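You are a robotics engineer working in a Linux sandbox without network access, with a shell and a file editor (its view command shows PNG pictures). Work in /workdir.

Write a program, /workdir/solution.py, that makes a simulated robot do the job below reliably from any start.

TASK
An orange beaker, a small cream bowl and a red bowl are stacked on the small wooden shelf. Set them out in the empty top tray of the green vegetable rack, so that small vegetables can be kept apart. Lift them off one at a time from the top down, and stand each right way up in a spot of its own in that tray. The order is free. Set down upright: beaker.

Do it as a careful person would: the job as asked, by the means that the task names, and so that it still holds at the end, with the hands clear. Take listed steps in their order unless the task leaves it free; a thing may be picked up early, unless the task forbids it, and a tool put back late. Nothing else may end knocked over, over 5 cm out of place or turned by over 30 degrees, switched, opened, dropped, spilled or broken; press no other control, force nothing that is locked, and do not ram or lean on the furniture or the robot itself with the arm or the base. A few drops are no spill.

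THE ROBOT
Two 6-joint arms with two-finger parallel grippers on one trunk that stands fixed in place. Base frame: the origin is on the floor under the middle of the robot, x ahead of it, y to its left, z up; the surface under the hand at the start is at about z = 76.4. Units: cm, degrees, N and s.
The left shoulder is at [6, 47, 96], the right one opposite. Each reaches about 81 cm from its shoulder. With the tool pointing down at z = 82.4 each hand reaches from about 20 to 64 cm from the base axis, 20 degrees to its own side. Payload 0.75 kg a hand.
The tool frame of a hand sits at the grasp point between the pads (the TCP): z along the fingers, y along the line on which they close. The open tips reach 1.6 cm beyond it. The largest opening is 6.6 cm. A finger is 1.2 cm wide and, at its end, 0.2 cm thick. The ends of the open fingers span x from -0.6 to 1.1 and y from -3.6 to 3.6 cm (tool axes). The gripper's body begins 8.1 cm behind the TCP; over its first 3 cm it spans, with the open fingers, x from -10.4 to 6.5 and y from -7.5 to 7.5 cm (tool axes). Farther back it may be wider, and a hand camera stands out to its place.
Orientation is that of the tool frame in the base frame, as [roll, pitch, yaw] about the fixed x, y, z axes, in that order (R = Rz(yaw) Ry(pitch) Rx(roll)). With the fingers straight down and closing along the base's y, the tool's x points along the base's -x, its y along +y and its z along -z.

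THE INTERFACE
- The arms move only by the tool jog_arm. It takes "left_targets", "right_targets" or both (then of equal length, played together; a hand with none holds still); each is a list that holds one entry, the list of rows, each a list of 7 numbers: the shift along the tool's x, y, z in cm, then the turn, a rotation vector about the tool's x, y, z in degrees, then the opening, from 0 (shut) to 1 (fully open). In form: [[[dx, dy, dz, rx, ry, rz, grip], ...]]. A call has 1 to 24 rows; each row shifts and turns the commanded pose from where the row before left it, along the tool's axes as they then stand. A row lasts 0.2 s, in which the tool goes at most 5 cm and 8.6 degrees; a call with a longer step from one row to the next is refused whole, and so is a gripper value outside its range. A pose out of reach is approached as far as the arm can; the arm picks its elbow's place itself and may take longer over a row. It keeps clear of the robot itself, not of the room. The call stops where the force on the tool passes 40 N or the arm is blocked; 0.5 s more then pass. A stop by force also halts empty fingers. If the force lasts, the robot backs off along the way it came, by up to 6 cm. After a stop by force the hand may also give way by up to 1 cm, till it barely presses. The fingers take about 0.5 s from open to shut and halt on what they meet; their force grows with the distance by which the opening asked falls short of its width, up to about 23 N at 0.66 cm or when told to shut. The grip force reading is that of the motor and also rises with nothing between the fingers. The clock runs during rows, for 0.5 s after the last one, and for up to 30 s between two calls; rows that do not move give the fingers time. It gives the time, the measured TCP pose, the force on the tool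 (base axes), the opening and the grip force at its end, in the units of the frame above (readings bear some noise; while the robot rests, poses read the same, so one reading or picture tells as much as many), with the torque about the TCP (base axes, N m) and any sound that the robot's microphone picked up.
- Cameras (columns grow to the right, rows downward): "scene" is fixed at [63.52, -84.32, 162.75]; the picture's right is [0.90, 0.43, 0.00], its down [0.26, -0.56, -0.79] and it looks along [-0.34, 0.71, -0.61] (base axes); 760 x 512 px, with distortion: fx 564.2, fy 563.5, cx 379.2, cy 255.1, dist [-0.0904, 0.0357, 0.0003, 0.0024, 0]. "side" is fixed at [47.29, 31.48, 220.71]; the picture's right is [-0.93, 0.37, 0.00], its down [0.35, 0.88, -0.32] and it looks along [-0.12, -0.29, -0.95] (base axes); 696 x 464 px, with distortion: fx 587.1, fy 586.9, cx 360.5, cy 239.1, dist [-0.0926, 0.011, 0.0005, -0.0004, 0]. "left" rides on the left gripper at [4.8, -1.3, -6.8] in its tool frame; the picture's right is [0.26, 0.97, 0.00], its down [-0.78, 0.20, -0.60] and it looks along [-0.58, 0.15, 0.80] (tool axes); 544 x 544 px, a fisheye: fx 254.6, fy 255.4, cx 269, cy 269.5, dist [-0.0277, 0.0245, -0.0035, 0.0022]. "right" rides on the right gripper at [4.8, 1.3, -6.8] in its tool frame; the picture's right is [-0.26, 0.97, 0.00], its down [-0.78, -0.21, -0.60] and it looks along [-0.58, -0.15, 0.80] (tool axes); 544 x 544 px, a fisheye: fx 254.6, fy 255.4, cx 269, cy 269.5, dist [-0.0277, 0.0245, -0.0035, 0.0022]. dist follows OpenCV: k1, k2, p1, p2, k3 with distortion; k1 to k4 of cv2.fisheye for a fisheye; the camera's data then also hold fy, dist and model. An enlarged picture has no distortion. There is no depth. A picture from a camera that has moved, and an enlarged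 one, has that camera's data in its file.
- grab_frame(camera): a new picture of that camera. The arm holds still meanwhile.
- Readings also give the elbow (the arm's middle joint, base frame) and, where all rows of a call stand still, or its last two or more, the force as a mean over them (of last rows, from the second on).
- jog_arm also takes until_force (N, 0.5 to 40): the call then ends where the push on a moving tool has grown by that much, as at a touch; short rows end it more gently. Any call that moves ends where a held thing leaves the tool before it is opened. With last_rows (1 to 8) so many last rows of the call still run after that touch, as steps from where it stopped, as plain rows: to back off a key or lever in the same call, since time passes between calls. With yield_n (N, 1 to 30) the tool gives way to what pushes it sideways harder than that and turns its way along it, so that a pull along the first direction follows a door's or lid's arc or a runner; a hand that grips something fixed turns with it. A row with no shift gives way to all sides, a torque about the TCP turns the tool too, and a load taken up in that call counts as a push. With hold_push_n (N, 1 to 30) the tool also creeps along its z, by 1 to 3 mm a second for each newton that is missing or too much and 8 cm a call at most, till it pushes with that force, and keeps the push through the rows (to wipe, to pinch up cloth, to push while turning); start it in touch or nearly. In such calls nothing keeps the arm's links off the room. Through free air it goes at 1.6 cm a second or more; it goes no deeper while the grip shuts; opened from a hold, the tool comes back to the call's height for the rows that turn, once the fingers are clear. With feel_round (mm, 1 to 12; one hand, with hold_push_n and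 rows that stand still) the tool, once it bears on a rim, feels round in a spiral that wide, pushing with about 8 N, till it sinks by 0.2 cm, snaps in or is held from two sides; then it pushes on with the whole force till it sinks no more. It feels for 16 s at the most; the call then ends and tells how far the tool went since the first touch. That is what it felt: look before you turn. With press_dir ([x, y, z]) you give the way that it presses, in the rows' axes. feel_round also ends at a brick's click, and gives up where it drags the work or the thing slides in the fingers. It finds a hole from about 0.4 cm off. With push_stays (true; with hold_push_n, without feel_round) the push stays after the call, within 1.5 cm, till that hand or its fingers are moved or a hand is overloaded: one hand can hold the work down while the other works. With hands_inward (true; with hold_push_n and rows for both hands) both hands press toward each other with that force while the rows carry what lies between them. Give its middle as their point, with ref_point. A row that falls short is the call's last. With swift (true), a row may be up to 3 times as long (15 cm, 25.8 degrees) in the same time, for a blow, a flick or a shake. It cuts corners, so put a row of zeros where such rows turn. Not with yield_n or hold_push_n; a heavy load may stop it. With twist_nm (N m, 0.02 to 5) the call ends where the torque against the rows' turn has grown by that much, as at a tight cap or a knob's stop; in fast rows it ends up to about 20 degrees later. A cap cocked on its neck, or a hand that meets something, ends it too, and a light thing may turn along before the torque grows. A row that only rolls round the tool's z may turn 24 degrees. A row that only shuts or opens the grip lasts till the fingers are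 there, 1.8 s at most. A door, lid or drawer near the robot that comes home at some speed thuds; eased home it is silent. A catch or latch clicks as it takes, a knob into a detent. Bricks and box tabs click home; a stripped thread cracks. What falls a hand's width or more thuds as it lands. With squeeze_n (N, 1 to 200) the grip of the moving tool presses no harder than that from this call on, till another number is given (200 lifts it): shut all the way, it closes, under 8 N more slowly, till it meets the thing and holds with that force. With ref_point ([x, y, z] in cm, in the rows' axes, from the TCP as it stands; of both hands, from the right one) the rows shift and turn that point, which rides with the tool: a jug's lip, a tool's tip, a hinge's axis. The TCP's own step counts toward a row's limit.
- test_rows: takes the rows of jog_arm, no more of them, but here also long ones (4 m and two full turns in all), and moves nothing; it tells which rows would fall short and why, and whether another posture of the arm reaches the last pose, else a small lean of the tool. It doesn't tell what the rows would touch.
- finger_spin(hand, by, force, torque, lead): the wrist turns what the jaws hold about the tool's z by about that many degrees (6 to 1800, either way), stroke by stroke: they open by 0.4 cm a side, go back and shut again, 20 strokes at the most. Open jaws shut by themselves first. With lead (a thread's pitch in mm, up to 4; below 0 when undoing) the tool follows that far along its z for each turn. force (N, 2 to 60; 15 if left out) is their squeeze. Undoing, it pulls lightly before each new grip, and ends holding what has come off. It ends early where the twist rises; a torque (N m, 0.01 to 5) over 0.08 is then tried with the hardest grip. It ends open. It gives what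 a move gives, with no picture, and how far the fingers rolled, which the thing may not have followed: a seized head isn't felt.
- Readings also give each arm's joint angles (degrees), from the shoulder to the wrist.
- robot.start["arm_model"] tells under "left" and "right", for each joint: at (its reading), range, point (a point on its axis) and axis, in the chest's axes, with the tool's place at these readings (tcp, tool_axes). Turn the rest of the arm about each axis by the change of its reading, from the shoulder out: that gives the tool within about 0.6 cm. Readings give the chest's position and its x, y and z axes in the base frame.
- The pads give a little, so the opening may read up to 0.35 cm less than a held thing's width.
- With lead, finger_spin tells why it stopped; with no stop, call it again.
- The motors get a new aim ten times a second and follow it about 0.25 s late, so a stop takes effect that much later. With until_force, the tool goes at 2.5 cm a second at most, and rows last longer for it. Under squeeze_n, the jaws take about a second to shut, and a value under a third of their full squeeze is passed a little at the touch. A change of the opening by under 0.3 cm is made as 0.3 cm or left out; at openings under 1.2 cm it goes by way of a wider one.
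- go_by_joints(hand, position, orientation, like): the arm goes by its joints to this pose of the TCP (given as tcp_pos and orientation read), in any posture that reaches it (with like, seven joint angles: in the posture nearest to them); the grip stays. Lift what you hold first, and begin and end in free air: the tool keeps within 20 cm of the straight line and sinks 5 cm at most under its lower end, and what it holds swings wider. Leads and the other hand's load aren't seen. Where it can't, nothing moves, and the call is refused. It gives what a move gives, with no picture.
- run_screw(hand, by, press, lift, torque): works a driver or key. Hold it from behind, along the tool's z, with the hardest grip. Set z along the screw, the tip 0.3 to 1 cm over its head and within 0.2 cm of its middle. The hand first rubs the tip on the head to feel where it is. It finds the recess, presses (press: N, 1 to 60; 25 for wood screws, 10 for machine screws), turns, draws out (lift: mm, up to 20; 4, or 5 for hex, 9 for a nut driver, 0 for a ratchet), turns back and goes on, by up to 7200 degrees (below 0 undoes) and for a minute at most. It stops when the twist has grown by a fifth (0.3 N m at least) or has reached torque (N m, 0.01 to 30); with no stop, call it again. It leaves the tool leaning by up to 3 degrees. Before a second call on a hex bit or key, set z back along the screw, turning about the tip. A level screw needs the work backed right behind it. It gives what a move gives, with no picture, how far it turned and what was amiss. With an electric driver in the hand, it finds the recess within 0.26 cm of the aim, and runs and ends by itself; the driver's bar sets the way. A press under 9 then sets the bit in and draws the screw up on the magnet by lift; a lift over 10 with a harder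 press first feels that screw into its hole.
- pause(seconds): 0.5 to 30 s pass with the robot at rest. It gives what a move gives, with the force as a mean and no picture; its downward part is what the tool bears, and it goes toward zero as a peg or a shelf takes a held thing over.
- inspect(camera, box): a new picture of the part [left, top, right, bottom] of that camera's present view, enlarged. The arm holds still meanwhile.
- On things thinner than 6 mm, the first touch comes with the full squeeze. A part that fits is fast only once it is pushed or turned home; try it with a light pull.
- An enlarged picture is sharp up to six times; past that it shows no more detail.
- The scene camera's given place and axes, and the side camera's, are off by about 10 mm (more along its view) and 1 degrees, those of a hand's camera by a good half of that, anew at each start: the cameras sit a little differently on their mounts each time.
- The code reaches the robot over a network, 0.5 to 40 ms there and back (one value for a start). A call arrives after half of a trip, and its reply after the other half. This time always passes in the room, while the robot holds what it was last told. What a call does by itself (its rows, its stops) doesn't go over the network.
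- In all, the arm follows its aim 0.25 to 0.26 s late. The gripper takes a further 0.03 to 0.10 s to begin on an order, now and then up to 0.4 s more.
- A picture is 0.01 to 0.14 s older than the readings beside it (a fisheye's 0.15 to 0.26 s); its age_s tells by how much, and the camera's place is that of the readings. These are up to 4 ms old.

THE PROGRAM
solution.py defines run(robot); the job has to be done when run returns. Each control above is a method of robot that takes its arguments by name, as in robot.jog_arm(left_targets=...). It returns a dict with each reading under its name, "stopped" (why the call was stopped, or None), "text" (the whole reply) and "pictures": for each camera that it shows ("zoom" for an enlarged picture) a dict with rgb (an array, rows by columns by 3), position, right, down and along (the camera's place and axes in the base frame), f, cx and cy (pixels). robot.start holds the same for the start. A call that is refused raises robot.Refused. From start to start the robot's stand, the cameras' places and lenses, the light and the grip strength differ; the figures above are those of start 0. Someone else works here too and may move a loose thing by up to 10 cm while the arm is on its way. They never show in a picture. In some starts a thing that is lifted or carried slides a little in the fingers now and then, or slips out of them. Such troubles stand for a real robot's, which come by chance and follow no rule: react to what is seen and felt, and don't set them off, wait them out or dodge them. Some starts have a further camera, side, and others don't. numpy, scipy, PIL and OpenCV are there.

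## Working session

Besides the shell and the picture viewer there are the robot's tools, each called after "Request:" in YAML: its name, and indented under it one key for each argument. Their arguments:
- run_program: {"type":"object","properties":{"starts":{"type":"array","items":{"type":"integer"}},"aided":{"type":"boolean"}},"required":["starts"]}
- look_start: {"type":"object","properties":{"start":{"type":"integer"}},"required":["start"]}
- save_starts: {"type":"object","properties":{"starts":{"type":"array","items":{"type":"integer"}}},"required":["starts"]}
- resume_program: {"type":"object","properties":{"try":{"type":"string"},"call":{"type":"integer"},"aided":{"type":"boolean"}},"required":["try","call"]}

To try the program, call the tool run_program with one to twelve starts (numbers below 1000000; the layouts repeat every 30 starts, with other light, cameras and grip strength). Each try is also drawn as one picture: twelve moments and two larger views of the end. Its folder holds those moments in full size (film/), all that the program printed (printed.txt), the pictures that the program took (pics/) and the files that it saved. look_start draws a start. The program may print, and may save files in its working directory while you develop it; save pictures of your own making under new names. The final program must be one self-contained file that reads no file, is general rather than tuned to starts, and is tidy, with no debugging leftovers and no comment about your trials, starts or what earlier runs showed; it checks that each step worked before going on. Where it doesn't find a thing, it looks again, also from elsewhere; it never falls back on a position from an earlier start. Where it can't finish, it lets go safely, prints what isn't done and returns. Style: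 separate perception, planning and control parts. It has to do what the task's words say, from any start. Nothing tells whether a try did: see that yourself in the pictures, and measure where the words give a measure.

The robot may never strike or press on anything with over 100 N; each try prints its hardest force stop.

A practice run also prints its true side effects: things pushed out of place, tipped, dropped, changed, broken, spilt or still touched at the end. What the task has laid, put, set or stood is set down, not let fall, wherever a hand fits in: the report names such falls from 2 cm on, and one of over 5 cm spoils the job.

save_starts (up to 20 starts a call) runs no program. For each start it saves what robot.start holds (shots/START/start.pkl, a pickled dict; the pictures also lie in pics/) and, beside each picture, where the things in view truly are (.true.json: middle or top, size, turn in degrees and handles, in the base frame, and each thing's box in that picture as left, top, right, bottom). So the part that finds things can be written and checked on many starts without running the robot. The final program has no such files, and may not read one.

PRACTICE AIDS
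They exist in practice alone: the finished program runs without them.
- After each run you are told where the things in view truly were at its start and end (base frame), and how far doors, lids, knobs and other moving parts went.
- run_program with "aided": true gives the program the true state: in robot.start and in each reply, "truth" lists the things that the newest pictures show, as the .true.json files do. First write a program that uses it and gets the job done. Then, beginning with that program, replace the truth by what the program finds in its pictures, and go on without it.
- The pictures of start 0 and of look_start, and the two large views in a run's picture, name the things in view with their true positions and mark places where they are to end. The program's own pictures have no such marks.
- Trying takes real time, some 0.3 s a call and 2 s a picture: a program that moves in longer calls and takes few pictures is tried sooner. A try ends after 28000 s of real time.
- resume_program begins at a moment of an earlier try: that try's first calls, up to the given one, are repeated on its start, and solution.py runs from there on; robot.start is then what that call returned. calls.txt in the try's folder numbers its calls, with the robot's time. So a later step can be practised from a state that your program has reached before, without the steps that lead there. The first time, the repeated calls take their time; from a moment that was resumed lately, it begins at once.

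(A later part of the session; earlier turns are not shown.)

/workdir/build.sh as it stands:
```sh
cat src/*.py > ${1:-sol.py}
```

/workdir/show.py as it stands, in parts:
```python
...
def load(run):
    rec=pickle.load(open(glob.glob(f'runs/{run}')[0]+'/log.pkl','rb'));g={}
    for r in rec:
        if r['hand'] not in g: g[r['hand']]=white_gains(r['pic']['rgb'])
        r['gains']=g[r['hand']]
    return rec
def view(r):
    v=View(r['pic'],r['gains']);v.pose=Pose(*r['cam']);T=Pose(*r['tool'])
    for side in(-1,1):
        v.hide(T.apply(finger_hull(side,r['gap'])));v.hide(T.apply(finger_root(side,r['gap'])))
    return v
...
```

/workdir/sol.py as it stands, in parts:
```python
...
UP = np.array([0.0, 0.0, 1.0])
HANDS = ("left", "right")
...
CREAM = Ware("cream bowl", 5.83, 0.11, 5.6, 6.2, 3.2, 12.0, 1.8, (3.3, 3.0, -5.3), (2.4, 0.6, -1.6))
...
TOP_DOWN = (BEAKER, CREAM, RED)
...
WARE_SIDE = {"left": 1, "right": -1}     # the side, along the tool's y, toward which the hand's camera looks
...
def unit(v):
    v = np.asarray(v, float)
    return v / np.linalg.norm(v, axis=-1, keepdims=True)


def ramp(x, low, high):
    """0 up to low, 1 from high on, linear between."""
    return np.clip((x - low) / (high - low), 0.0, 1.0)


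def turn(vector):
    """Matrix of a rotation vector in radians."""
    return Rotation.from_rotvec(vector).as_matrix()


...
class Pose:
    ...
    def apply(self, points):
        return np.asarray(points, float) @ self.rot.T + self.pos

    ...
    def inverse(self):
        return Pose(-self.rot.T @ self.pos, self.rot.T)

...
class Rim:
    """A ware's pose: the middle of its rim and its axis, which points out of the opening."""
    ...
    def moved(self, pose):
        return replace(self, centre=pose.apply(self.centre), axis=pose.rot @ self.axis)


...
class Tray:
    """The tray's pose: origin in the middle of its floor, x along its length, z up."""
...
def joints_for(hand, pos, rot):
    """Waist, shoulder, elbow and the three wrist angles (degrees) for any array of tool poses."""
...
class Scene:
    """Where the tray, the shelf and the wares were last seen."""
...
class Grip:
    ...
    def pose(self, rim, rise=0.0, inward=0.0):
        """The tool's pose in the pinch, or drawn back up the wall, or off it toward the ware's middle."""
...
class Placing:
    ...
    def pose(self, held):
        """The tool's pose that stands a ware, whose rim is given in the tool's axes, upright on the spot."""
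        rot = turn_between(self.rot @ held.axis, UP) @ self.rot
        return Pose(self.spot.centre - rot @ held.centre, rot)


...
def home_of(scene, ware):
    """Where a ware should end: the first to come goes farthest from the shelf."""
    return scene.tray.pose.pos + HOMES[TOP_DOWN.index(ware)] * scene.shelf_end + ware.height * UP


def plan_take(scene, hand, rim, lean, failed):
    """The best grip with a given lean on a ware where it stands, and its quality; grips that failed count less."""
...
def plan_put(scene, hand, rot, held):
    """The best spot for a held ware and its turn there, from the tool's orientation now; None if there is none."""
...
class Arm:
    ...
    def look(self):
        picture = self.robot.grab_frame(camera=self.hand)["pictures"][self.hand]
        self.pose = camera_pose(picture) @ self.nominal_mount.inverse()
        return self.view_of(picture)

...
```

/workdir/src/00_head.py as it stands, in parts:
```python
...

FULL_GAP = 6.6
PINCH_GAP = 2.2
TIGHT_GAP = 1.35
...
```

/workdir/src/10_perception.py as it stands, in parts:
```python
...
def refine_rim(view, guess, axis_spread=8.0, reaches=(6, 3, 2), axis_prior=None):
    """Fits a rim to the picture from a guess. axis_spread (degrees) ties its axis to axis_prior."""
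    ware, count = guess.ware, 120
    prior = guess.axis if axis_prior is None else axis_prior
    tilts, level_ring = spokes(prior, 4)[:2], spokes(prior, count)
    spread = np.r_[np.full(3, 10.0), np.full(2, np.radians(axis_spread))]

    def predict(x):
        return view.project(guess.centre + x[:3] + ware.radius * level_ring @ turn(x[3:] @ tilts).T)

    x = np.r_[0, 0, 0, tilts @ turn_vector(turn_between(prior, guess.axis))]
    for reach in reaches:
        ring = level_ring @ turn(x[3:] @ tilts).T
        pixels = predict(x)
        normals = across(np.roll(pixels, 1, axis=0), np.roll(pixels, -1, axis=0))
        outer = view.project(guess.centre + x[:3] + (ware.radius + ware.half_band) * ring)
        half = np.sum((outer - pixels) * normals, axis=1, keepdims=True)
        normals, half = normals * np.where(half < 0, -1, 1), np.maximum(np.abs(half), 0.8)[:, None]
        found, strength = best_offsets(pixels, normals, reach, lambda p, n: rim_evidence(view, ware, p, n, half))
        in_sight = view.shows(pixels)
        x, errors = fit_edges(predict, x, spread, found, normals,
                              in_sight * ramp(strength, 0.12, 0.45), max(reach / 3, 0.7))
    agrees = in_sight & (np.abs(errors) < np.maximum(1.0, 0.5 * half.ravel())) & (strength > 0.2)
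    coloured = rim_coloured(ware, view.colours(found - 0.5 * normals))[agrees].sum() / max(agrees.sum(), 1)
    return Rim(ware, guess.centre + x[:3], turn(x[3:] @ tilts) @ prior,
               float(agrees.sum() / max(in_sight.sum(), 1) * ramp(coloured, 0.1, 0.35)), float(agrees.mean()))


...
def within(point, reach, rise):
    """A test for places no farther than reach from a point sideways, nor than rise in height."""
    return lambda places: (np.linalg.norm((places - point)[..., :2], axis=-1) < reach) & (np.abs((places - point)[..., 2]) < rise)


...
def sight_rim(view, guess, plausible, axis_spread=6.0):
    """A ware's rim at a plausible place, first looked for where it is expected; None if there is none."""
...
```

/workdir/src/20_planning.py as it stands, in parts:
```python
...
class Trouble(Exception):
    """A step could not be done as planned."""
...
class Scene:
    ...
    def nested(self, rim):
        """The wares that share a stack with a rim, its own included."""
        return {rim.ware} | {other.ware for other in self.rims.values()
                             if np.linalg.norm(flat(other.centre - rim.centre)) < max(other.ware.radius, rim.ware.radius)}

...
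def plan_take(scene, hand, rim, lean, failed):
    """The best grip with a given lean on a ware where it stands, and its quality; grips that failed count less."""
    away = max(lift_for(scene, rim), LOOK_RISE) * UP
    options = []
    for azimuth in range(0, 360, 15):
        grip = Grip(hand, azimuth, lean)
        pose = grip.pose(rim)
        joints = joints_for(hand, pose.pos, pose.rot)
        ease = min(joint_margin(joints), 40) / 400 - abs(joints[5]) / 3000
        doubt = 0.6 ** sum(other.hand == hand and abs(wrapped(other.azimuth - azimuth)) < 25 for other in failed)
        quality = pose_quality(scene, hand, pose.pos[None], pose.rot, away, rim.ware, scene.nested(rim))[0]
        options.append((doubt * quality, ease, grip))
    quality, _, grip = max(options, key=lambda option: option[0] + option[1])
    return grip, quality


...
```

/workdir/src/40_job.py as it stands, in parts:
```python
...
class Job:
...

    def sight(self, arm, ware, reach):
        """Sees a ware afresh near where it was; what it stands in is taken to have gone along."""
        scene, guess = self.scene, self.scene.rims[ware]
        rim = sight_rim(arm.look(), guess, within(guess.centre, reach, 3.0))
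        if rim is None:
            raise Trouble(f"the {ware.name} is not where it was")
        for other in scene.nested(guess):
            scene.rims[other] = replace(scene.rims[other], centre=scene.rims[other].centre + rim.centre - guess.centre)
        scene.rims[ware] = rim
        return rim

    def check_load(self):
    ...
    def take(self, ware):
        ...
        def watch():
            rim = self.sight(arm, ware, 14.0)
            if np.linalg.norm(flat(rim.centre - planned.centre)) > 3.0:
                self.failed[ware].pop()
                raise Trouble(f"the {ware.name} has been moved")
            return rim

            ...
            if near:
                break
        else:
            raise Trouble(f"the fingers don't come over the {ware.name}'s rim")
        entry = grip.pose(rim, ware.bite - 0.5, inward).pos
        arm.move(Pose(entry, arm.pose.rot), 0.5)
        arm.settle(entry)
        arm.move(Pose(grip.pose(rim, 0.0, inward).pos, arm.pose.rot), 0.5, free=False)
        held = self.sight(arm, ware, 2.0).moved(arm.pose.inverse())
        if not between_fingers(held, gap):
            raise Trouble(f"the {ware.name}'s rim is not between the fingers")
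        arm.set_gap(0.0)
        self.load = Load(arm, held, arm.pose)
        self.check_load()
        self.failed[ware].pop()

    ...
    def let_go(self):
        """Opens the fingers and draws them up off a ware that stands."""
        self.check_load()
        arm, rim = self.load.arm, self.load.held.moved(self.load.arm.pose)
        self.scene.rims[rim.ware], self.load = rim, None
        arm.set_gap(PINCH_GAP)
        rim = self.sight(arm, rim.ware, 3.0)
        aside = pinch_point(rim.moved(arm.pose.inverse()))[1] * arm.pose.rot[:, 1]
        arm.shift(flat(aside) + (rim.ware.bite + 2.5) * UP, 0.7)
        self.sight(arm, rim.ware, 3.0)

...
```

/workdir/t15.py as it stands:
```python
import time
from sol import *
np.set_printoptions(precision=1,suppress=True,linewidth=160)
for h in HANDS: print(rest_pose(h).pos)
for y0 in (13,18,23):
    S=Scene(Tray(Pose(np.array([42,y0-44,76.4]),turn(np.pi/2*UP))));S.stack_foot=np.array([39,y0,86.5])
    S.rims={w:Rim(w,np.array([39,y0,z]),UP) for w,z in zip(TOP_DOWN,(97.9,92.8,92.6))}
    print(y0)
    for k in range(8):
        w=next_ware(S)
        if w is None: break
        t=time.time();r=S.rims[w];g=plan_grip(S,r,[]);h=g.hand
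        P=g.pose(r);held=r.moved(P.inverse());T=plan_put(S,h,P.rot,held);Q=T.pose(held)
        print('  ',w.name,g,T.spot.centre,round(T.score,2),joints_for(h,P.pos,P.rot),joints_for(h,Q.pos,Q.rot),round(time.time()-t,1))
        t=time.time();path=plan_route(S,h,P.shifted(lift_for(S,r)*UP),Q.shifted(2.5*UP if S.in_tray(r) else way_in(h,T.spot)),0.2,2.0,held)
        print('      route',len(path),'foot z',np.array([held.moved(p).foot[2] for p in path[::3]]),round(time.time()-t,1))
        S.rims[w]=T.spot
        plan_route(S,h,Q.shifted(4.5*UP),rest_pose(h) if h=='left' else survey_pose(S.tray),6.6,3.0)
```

View /workdir/v/a.png

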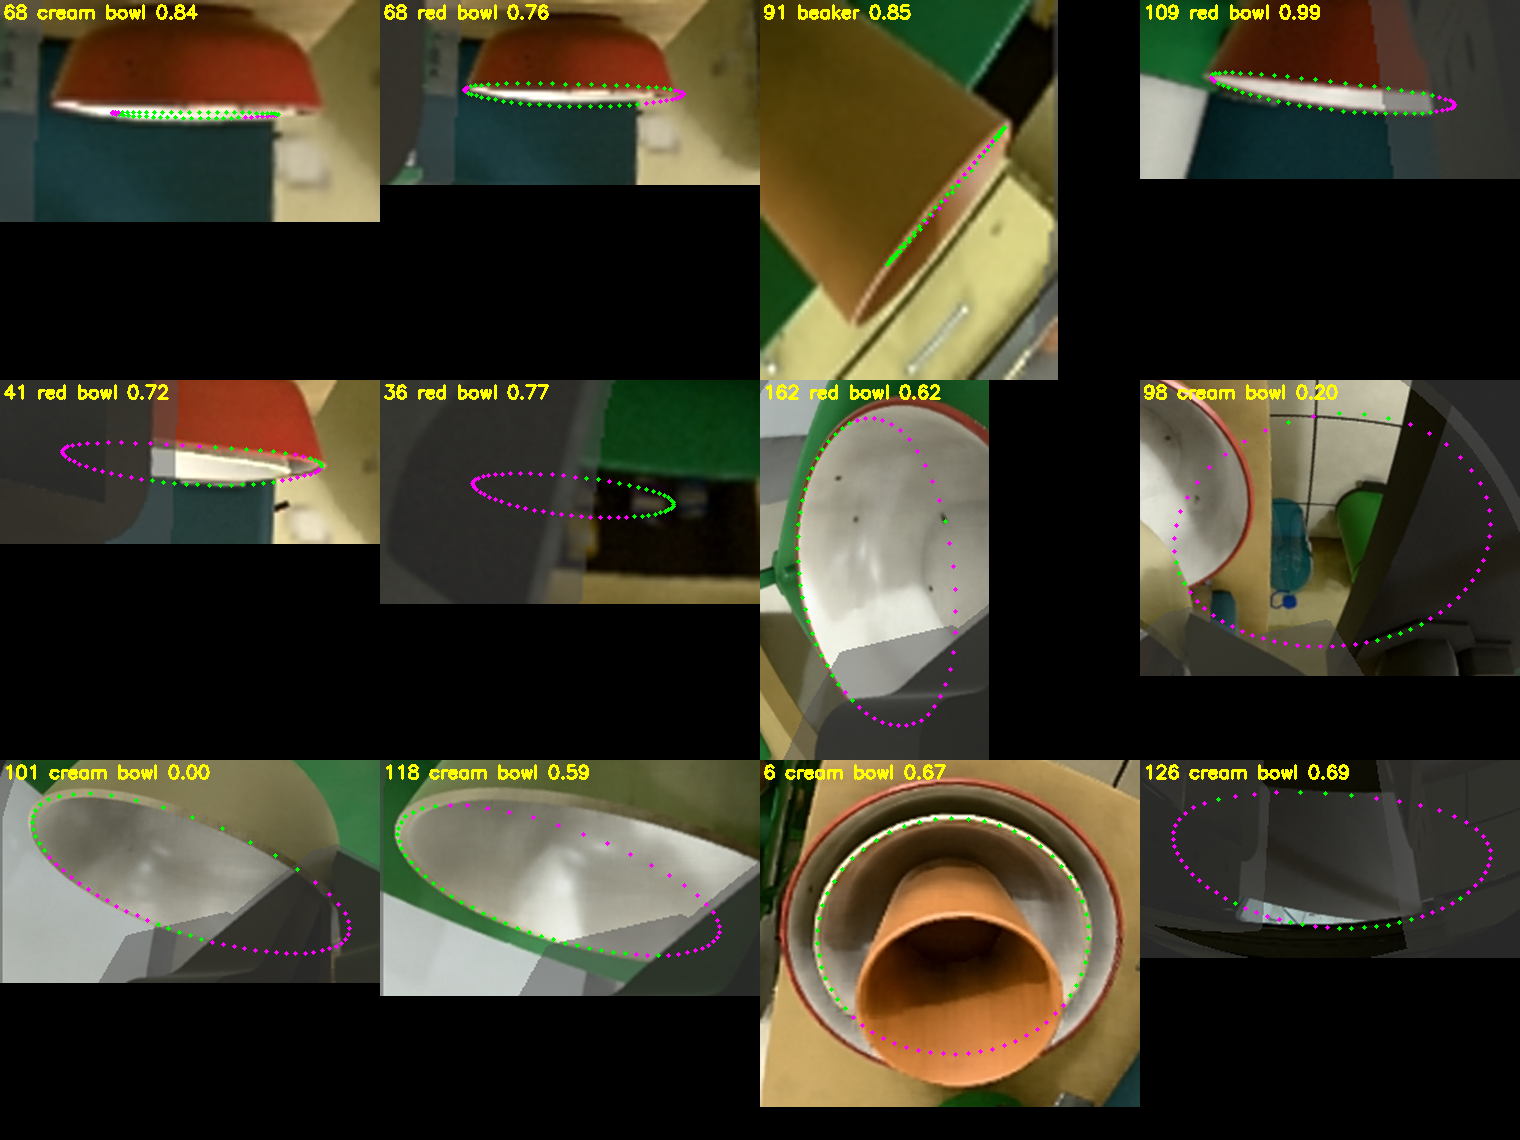

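```bash
cd /workdir && python3 - <<'EOF'
s=open('src/10_perception.py').read()
s=s.replace('''    return Rim(ware, guess.centre + x[:3], turn(x[3:] @ tilts) @ prior,
               float(agrees.sum() / max(in_sight.sum(), 1) * ramp(coloured, 0.1, 0.35)), float(agrees.mean()))''','''    centre, axis = guess.centre + x[:3], turn(x[3:] @ tilts) @ prior
    looked_into = ramp(unit(view.pose.pos - centre) @ axis, 0.2, 0.3)
    support = agrees.sum() / max(in_sight.sum(), 1) * ramp(coloured, 0.1, 0.35) * looked_into
    return Rim(ware, centre, axis, float(support), float(agrees.mean()))''')
open('src/10_perception.py','w').write(s)
EOF
sh build.sh; cat > t26.py <<'EOF'
from reg import *
import sol
C=[]
for run in ('011_start0','011_start4','012_start0','012_start4','012_start8'):
    for r in load(run):
        for name,f,g in r['rims']:
            if name=='cream bowl' and f and len(r['rims'])==1: C.append((run,r['n'],view(r),f,g))
print(len(C),'view sin',np.sort([unit(v.pose.pos-f[0])@f[1] for _,_,v,f,g in C])[:8])
for inner,outer in (((3.3,3.0,-5.3),(2.4,.6,-1.6)),((3.2,2.8,-5.6),(2.4,.6,-1.6)),((3.0,2.6,-5.6),(2.4,.6,-1.6)),((4.5,3.5,-7.6),(2.4,.6,-1.6)),((4.5,3.5,-7.6),(3.2,.8,-3.0)),((4.5,3.5,-7.6),(4,1,-4.4)),((6,5,-10.5),(4,1,-3.8))):
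    object.__setattr__(CREAM,'inner_edge',inner);object.__setattr__(CREAM,'outer_edge',outer)
    R=[refine_rim(v,Rim(CREAM,*g),6,(10,6,3,2)) for _,_,v,f,g in C];S=[refine_rim(v,Rim(CREAM,f[0],f[1]),6,(3,2)) for _,_,v,f,g in C]
    print(inner,outer,np.sort([r.support for r in R])[:10],np.sort([r.support for r in S])[:8],'shift',np.median([r.centre-c[3][0] for r,c in zip(S,C)],0))
EOF
python3 t26.py
```

```text
81 view sin [0.17 0.23 0.26 0.26 0.27 0.27 0.27 0.28]
(3.3, 3.0, -5.3) (2.4, 0.6, -1.6) [0.   0.34 0.41 0.45 0.55 0.58 0.58 0.6  0.61 0.62] [0.   0.29 0.33 0.44 0.58 0.59 0.61 0.69] shift [ 0.  0. -0.]
(3.2, 2.8, -5.6) (2.4, 0.6, -1.6) [0.   0.   0.41 0.45 0.45 0.58 0.64 0.64 0.66 0.71] [0.   0.36 0.42 0.45 0.62 0.65 0.66 0.71] shift [ 0.01  0.01 -0.01]
(3.0, 2.6, -5.6) (2.4, 0.6, -1.6) [0.   0.   0.03 0.45 0.49 0.56 0.63 0.64 0.66 0.66] [0.   0.41 0.42 0.47 0.63 0.64 0.71 0.71] shift [ 0.02  0.01 -0.01]
(4.5, 3.5, -7.6) (2.4, 0.6, -1.6) [0.   0.03 0.03 0.42 0.58 0.62 0.63 0.66 0.68 0.7 ] [0.   0.38 0.47 0.59 0.64 0.66 0.66 0.71] shift [ 0.02  0.01 -0.02]
(4.5, 3.5, -7.6) (3.2, 0.8, -3.0) [0.   0.03 0.08 0.47 0.61 0.63 0.63 0.65 0.66 0.68] [0.   0.32 0.49 0.6  0.64 0.65 0.65 0.69] shift [ 0.02  0.01 -0.02]
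(4.5, 3.5, -7.6) (4, 1, -4.4) [0.   0.   0.14 0.53 0.6  0.6  0.63 0.63 0.64 0.65] [0.   0.28 0.52 0.58 0.62 0.64 0.66 0.68] shift [ 0.02  0.01 -0.01]
(6, 5, -10.5) (4, 1, -3.8) [0.   0.   0.2  0.5  0.6  0.63 0.66 0.68 0.69 0.71] [0.   0.34 0.48 0.62 0.64 0.65 0.66 0.7 ] shift [ 0.02  0.01 -0.02]
```

```bash
cd /workdir && cat > t27.py <<'EOF'
from sol import *
np.set_printoptions(precision=1,suppress=True,linewidth=160)
for y0 in (13,):
    S=Scene(Tray(Pose(np.array([42,y0-44,76.4]),turn(np.pi/2*UP))));S.stack_foot=np.array([39,y0,86.5])
    S.rims={w:Rim(w,np.array([39,y0,z]),UP) for w,z in zip(TOP_DOWN,(97.9,92.8,92.6))}
    for w in TOP_DOWN:
        r=S.rims[w];print(w.name)
        for h in HANDS:
            for lean in range(-40,41,10):
                g,q=plan_take(S,h,r,lean,[])
                if q<=0: continue
                P=g.pose(r);held=r.moved(P.inverse());T=plan_put(S,h,P.rot,held)
                if not T: continue
                cam=P.apply([4.8,-1.3*WARE_SIDE[h],-6.8]);Q=T.pose(held)
                print('  ',h,lean,g.azimuth,round(q,2),T.spot.centre,round(T.score,2),'view',round(unit(cam-r.centre)[2],2),'elbows',joints_for(h,P.pos,P.rot)[2].round(),joints_for(h,Q.pos,Q.rot)[2].round())
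        S.rims[w]=Rim(w,home_of(S,w),UP)
EOF
python3 t27.py
```

```text
beaker
   left -40 270 1.0 [ 36.  -16.   86.4] 0.65 view 0.16 elbows 91.0 45.0
   left -30 255 1.0 [ 40.5 -11.5  86.4] 0.63 view 0.32 elbows 92.0 48.0
   left -20 225 1.0 [ 36.  -11.5  86.4] 0.23 view 0.46 elbows 93.0 42.0
   left 10 165 1.0 [ 34.5 -10.   86.4] 0.07 view 0.75 elbows 79.0 43.0
   left 20 150 1.0 [ 36.  -11.5  86.4] 0.62 view 0.8 elbows 81.0 48.0
   left 30 135 1.0 [ 43.5 -11.5  86.4] 0.27 view 0.81 elbows 87.0 43.0
   left 40 135 1.0 [ 48.  -11.5  86.4] -0.06 view 0.79 elbows 87.0 36.0
   right -40 300 0.84 [ 42.  -49.   86.4] 0.98 view 0.79 elbows 50.0 116.0
   right 40 165 0.18 [ 42.  -49.   86.4] 1.0 view 0.16 elbows 48.0 128.0
cream bowl
   left -40 255 0.58 [ 42. -16.  82.] 0.15 view 0.14 elbows 96.0 44.0
   left -30 255 0.93 [ 40.5 -16.   82. ] -0.06 view 0.27 elbows 88.0 39.0
   left -20 225 1.0 [ 43.5 -13.   82. ] -0.08 view 0.38 elbows 96.0 36.0
   left -10 210 1.0 [ 37.5 -14.5  82. ] -0.16 view 0.47 elbows 93.0 35.0
   left 0 210 1.0 [ 37.5 -14.5  82. ] -0.1 view 0.55 elbows 83.0 32.0
   left 10 195 1.0 [ 39.  -14.5  82. ] -0.06 view 0.6 elbows 80.0 33.0
   right -40 285 0.44 [ 42. -34.  82.] 0.91 view 0.63 elbows 65.0 94.0
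   right -30 285 0.86 [ 42. -34.  82.] 0.93 view 0.64 elbows 56.0 119.0
   right 30 180 0.93 [ 42. -34.  82.] 1.0 view 0.27 elbows 51.0 138.0
   right 40 165 0.58 [ 42. -34.  82.] 0.94 view 0.14 elbows 59.0 118.0
red bowl
   left -40 255 1.0 [ 42.  -17.5  82.5] 0.33 view 0.11 elbows 93.0 46.0
   left -30 255 1.0 [ 42.  -16.   82.5] 0.22 view 0.23 elbows 85.0 38.0
   left -20 225 1.0 [ 43.5 -14.5  82.5] 0.24 view 0.33 elbows 96.0 35.0
   left -10 210 1.0 [ 40.5 -14.5  82.5] 0.18 view 0.42 elbows 94.0 37.0
   left 0 210 1.0 [ 37.5 -16.   82.5] 0.11 view 0.49 elbows 83.0 32.0
   left 10 195 1.0 [ 39.  -16.   82.5] 0.2 view 0.54 elbows 82.0 33.0
   left 20 165 1.0 [ 40.5 -16.   82.5] 0.0 view 0.57 elbows 93.0 31.0
   left 30 165 1.0 [ 42.  -17.5  82.5] -0.11 view 0.57 elbows 87.0 33.0
   right -40 285 1.0 [ 37.5 -14.5  82.5] -0.09 view 0.56 elbows 69.0 125.0
   right -30 270 1.0 [ 42.  -16.   82.5] 0.62 view 0.57 elbows 58.0 110.0
   right -20 270 1.0 [ 42.  -16.   82.5] 0.96 view 0.57 elbows 50.0 122.0
   right 20 210 0.8 [ 42.  -16.   82.5] 0.97 view 0.33 elbows 48.0 118.0
   right 30 180 1.0 [ 42.  -16.   82.5] 0.96 view 0.23 elbows 54.0 123.0
   right 40 165 1.0 [ 43.5 -16.   82.5] 0.88 view 0.11 elbows 60.0 126.0
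```

```bash
cd /workdir && python3 - <<'EOF'
s=open('src/00_head.py').read()
s=s.replace("(3.3, 3.0, -5.3)","(4.5, 3.5, -7.6)")
s=s.replace('FULL_GAP = 6.6\n','CAMERA_PLACES = {"left": (4.8, -1.3, -6.8), "right": (4.8, 1.3, -6.8)}\n\nFULL_GAP = 6.6\n')
open('src/00_head.py','w').write(s)
s=open('src/10_perception.py').read()
s=s.replace("@ axis, 0.2, 0.3)","@ axis, 0.15, 0.25)")
open('src/10_perception.py','w').write(s)
s=open('src/20_planning.py').read()
s=s.replace('''        options.append((doubt * quality, ease, grip))''','''        overlook = ramp(unit(pose.apply(CAMERA_PLACES[hand]) - rim.centre) @ rim.axis, 0.2, 0.4)
        options.append((doubt * min(quality, overlook), ease, grip))''')
open('src/20_planning.py','w').write(s)
s=open('src/40_job.py').read()
s=s.replace('''    def sight(self, arm, ware, reach):
        """Sees a ware afresh near where it was; what it stands in is taken to have gone along."""
        scene, guess = self.scene, self.scene.rims[ware]
        rim = sight_rim(arm.look(), guess, within(guess.centre, reach, 3.0))
        if rim is None:
            raise Trouble(f"the {ware.name} is not where it was")
        for other in scene.nested(guess):
            scene.rims[other] = replace(scene.rims[other], centre=scene.rims[other].centre + rim.centre - guess.centre)
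        scene.rims[ware] = rim
        return rim
''','''    def sight(self, arm, ware, reach):
        """Sees a ware afresh near where it was, or returns None. What it stands in is taken to have gone along."""
        scene, guess = self.scene, self.scene.rims[ware]
        rim = sight_rim(arm.look(), guess, within(guess.centre, reach, 3.0))
        if rim:
            for other in scene.nested(guess):
                scene.rims[other] = replace(scene.rims[other], centre=scene.rims[other].centre + rim.centre - guess.centre)
            scene.rims[ware] = rim
        return rim
''')
s=s.replace('''            rim = self.sight(arm, ware, 14.0)
            if np''','''            rim = self.sight(arm, ware, 14.0)
            if rim is None:
                raise Trouble(f"the {ware.name} is not where it was")
            if np''')
s=s.replace("held = self.sight(arm, ware, 2.0).moved(arm.pose.inverse())","held = (self.sight(arm, ware, 14.0) or rim).moved(arm.pose.inverse())")
s=s.replace('''        rim = self.sight(arm, rim.ware, 3.0)
        aside''','''        rim = self.sight(arm, rim.ware, 2.0) or rim
        aside''')
s=s.replace('''        self.sight(arm, rim.ware, 3.0)

''','''        if not self.sight(arm, rim.ware, 3.0):
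            raise Trouble(f"the {rim.ware.name} is not where it was set down")

''')
open('src/40_job.py','w').write(s)
EOF
sh build.sh; sed -i 's/next_ware(S)/next_ware(S,TOP_DOWN)/' t15.py; python3 t15.py | grep -v route | cut -c1-120
```

```text
[ 17.2  25.9 115.5]
[ 17.2 -25.9 115.5]
13
   beaker Grip(hand='left', azimuth=150, lean=20) [ 36.  -11.5  86.4] 0.62 [-56.5  20.7  80.7  19.7  84.7  59.9] [-62.9 
   beaker Grip(hand='right', azimuth=180, lean=0) [ 42.  -49.   86.4] 1.0 [ 55.1  24.4  95.4  -3.9  58.  -33. ] [ -2.9  
   cream bowl Grip(hand='right', azimuth=285, lean=-30) [ 42. -34.  82.] 0.93 [  62.5   42.9   56.3  -18.    53.1 -122. 
   red bowl Grip(hand='right', azimuth=270, lean=-20) [ 42.  -16.   82.5] 0.96 [  62.4   44.8   50.4  -13.5   65.6 -111.
18
   beaker Grip(hand='left', azimuth=225, lean=-10) [37.5 -6.5 86.4] 0.65 [-47.9  11.1  92.6   4.8  66.6  -4.1] [-62.1  5
   beaker Grip(hand='right', azimuth=180, lean=0) [ 42.  -44.   86.4] 1.0 [ 57.   33.   80.5  -3.7  64.3 -31.5] [  6.3  
   cream bowl Grip(hand='left', azimuth=210, lean=0) [ 39.  -12.5  82. ] 0.55 [-54.4  16.6  94.6  12.9  68.1   0.9] [-59
   cream bowl Grip(hand='right', azimuth=105, lean=0) [ 42. -29.  82.] 1.0 [55.1 46.8 64.4 -9.4 76.8 42.9] [ 39.3  29.  
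   red bowl Grip(hand='left', azimuth=210, lean=-10) [ 42.  -11.   82.5] 0.94 [-55.8  10.8 104.5  13.6  54.4  -1.7] [-63
23
   beaker Grip(hand='left', azimuth=225, lean=0) [37.5 -1.5 86.4] 0.66 [-42.9  11.   92.2   4.1  76.7   1.1] [-61.8  51.
   beaker Grip(hand='right', azimuth=195, lean=0) [ 42.  -39.   86.4] 1.0 [ 59.2  39.2  69.3  -3.   68.6 -44.8] [ 12.9  
   cream bowl Grip(hand='left', azimuth=210, lean=0) [42.  -4.5 82. ] 0.7 [-50.    9.8 104.6  13.2  64.1   4.4] [-63.4  
   cream bowl Grip(hand='right', azimuth=195, lean=0) [ 42. -24.  82.] 1.0 [ 56.9  35.9  85.  -10.4  50.5 -42.1] [ 38.4 
   red bowl Grip(hand='left', azimuth=210, lean=-10) [42.  -6.  82.5] 0.94 [-51.2   4.  113.8  13.1  51.1   2.6] [-61.1 
```

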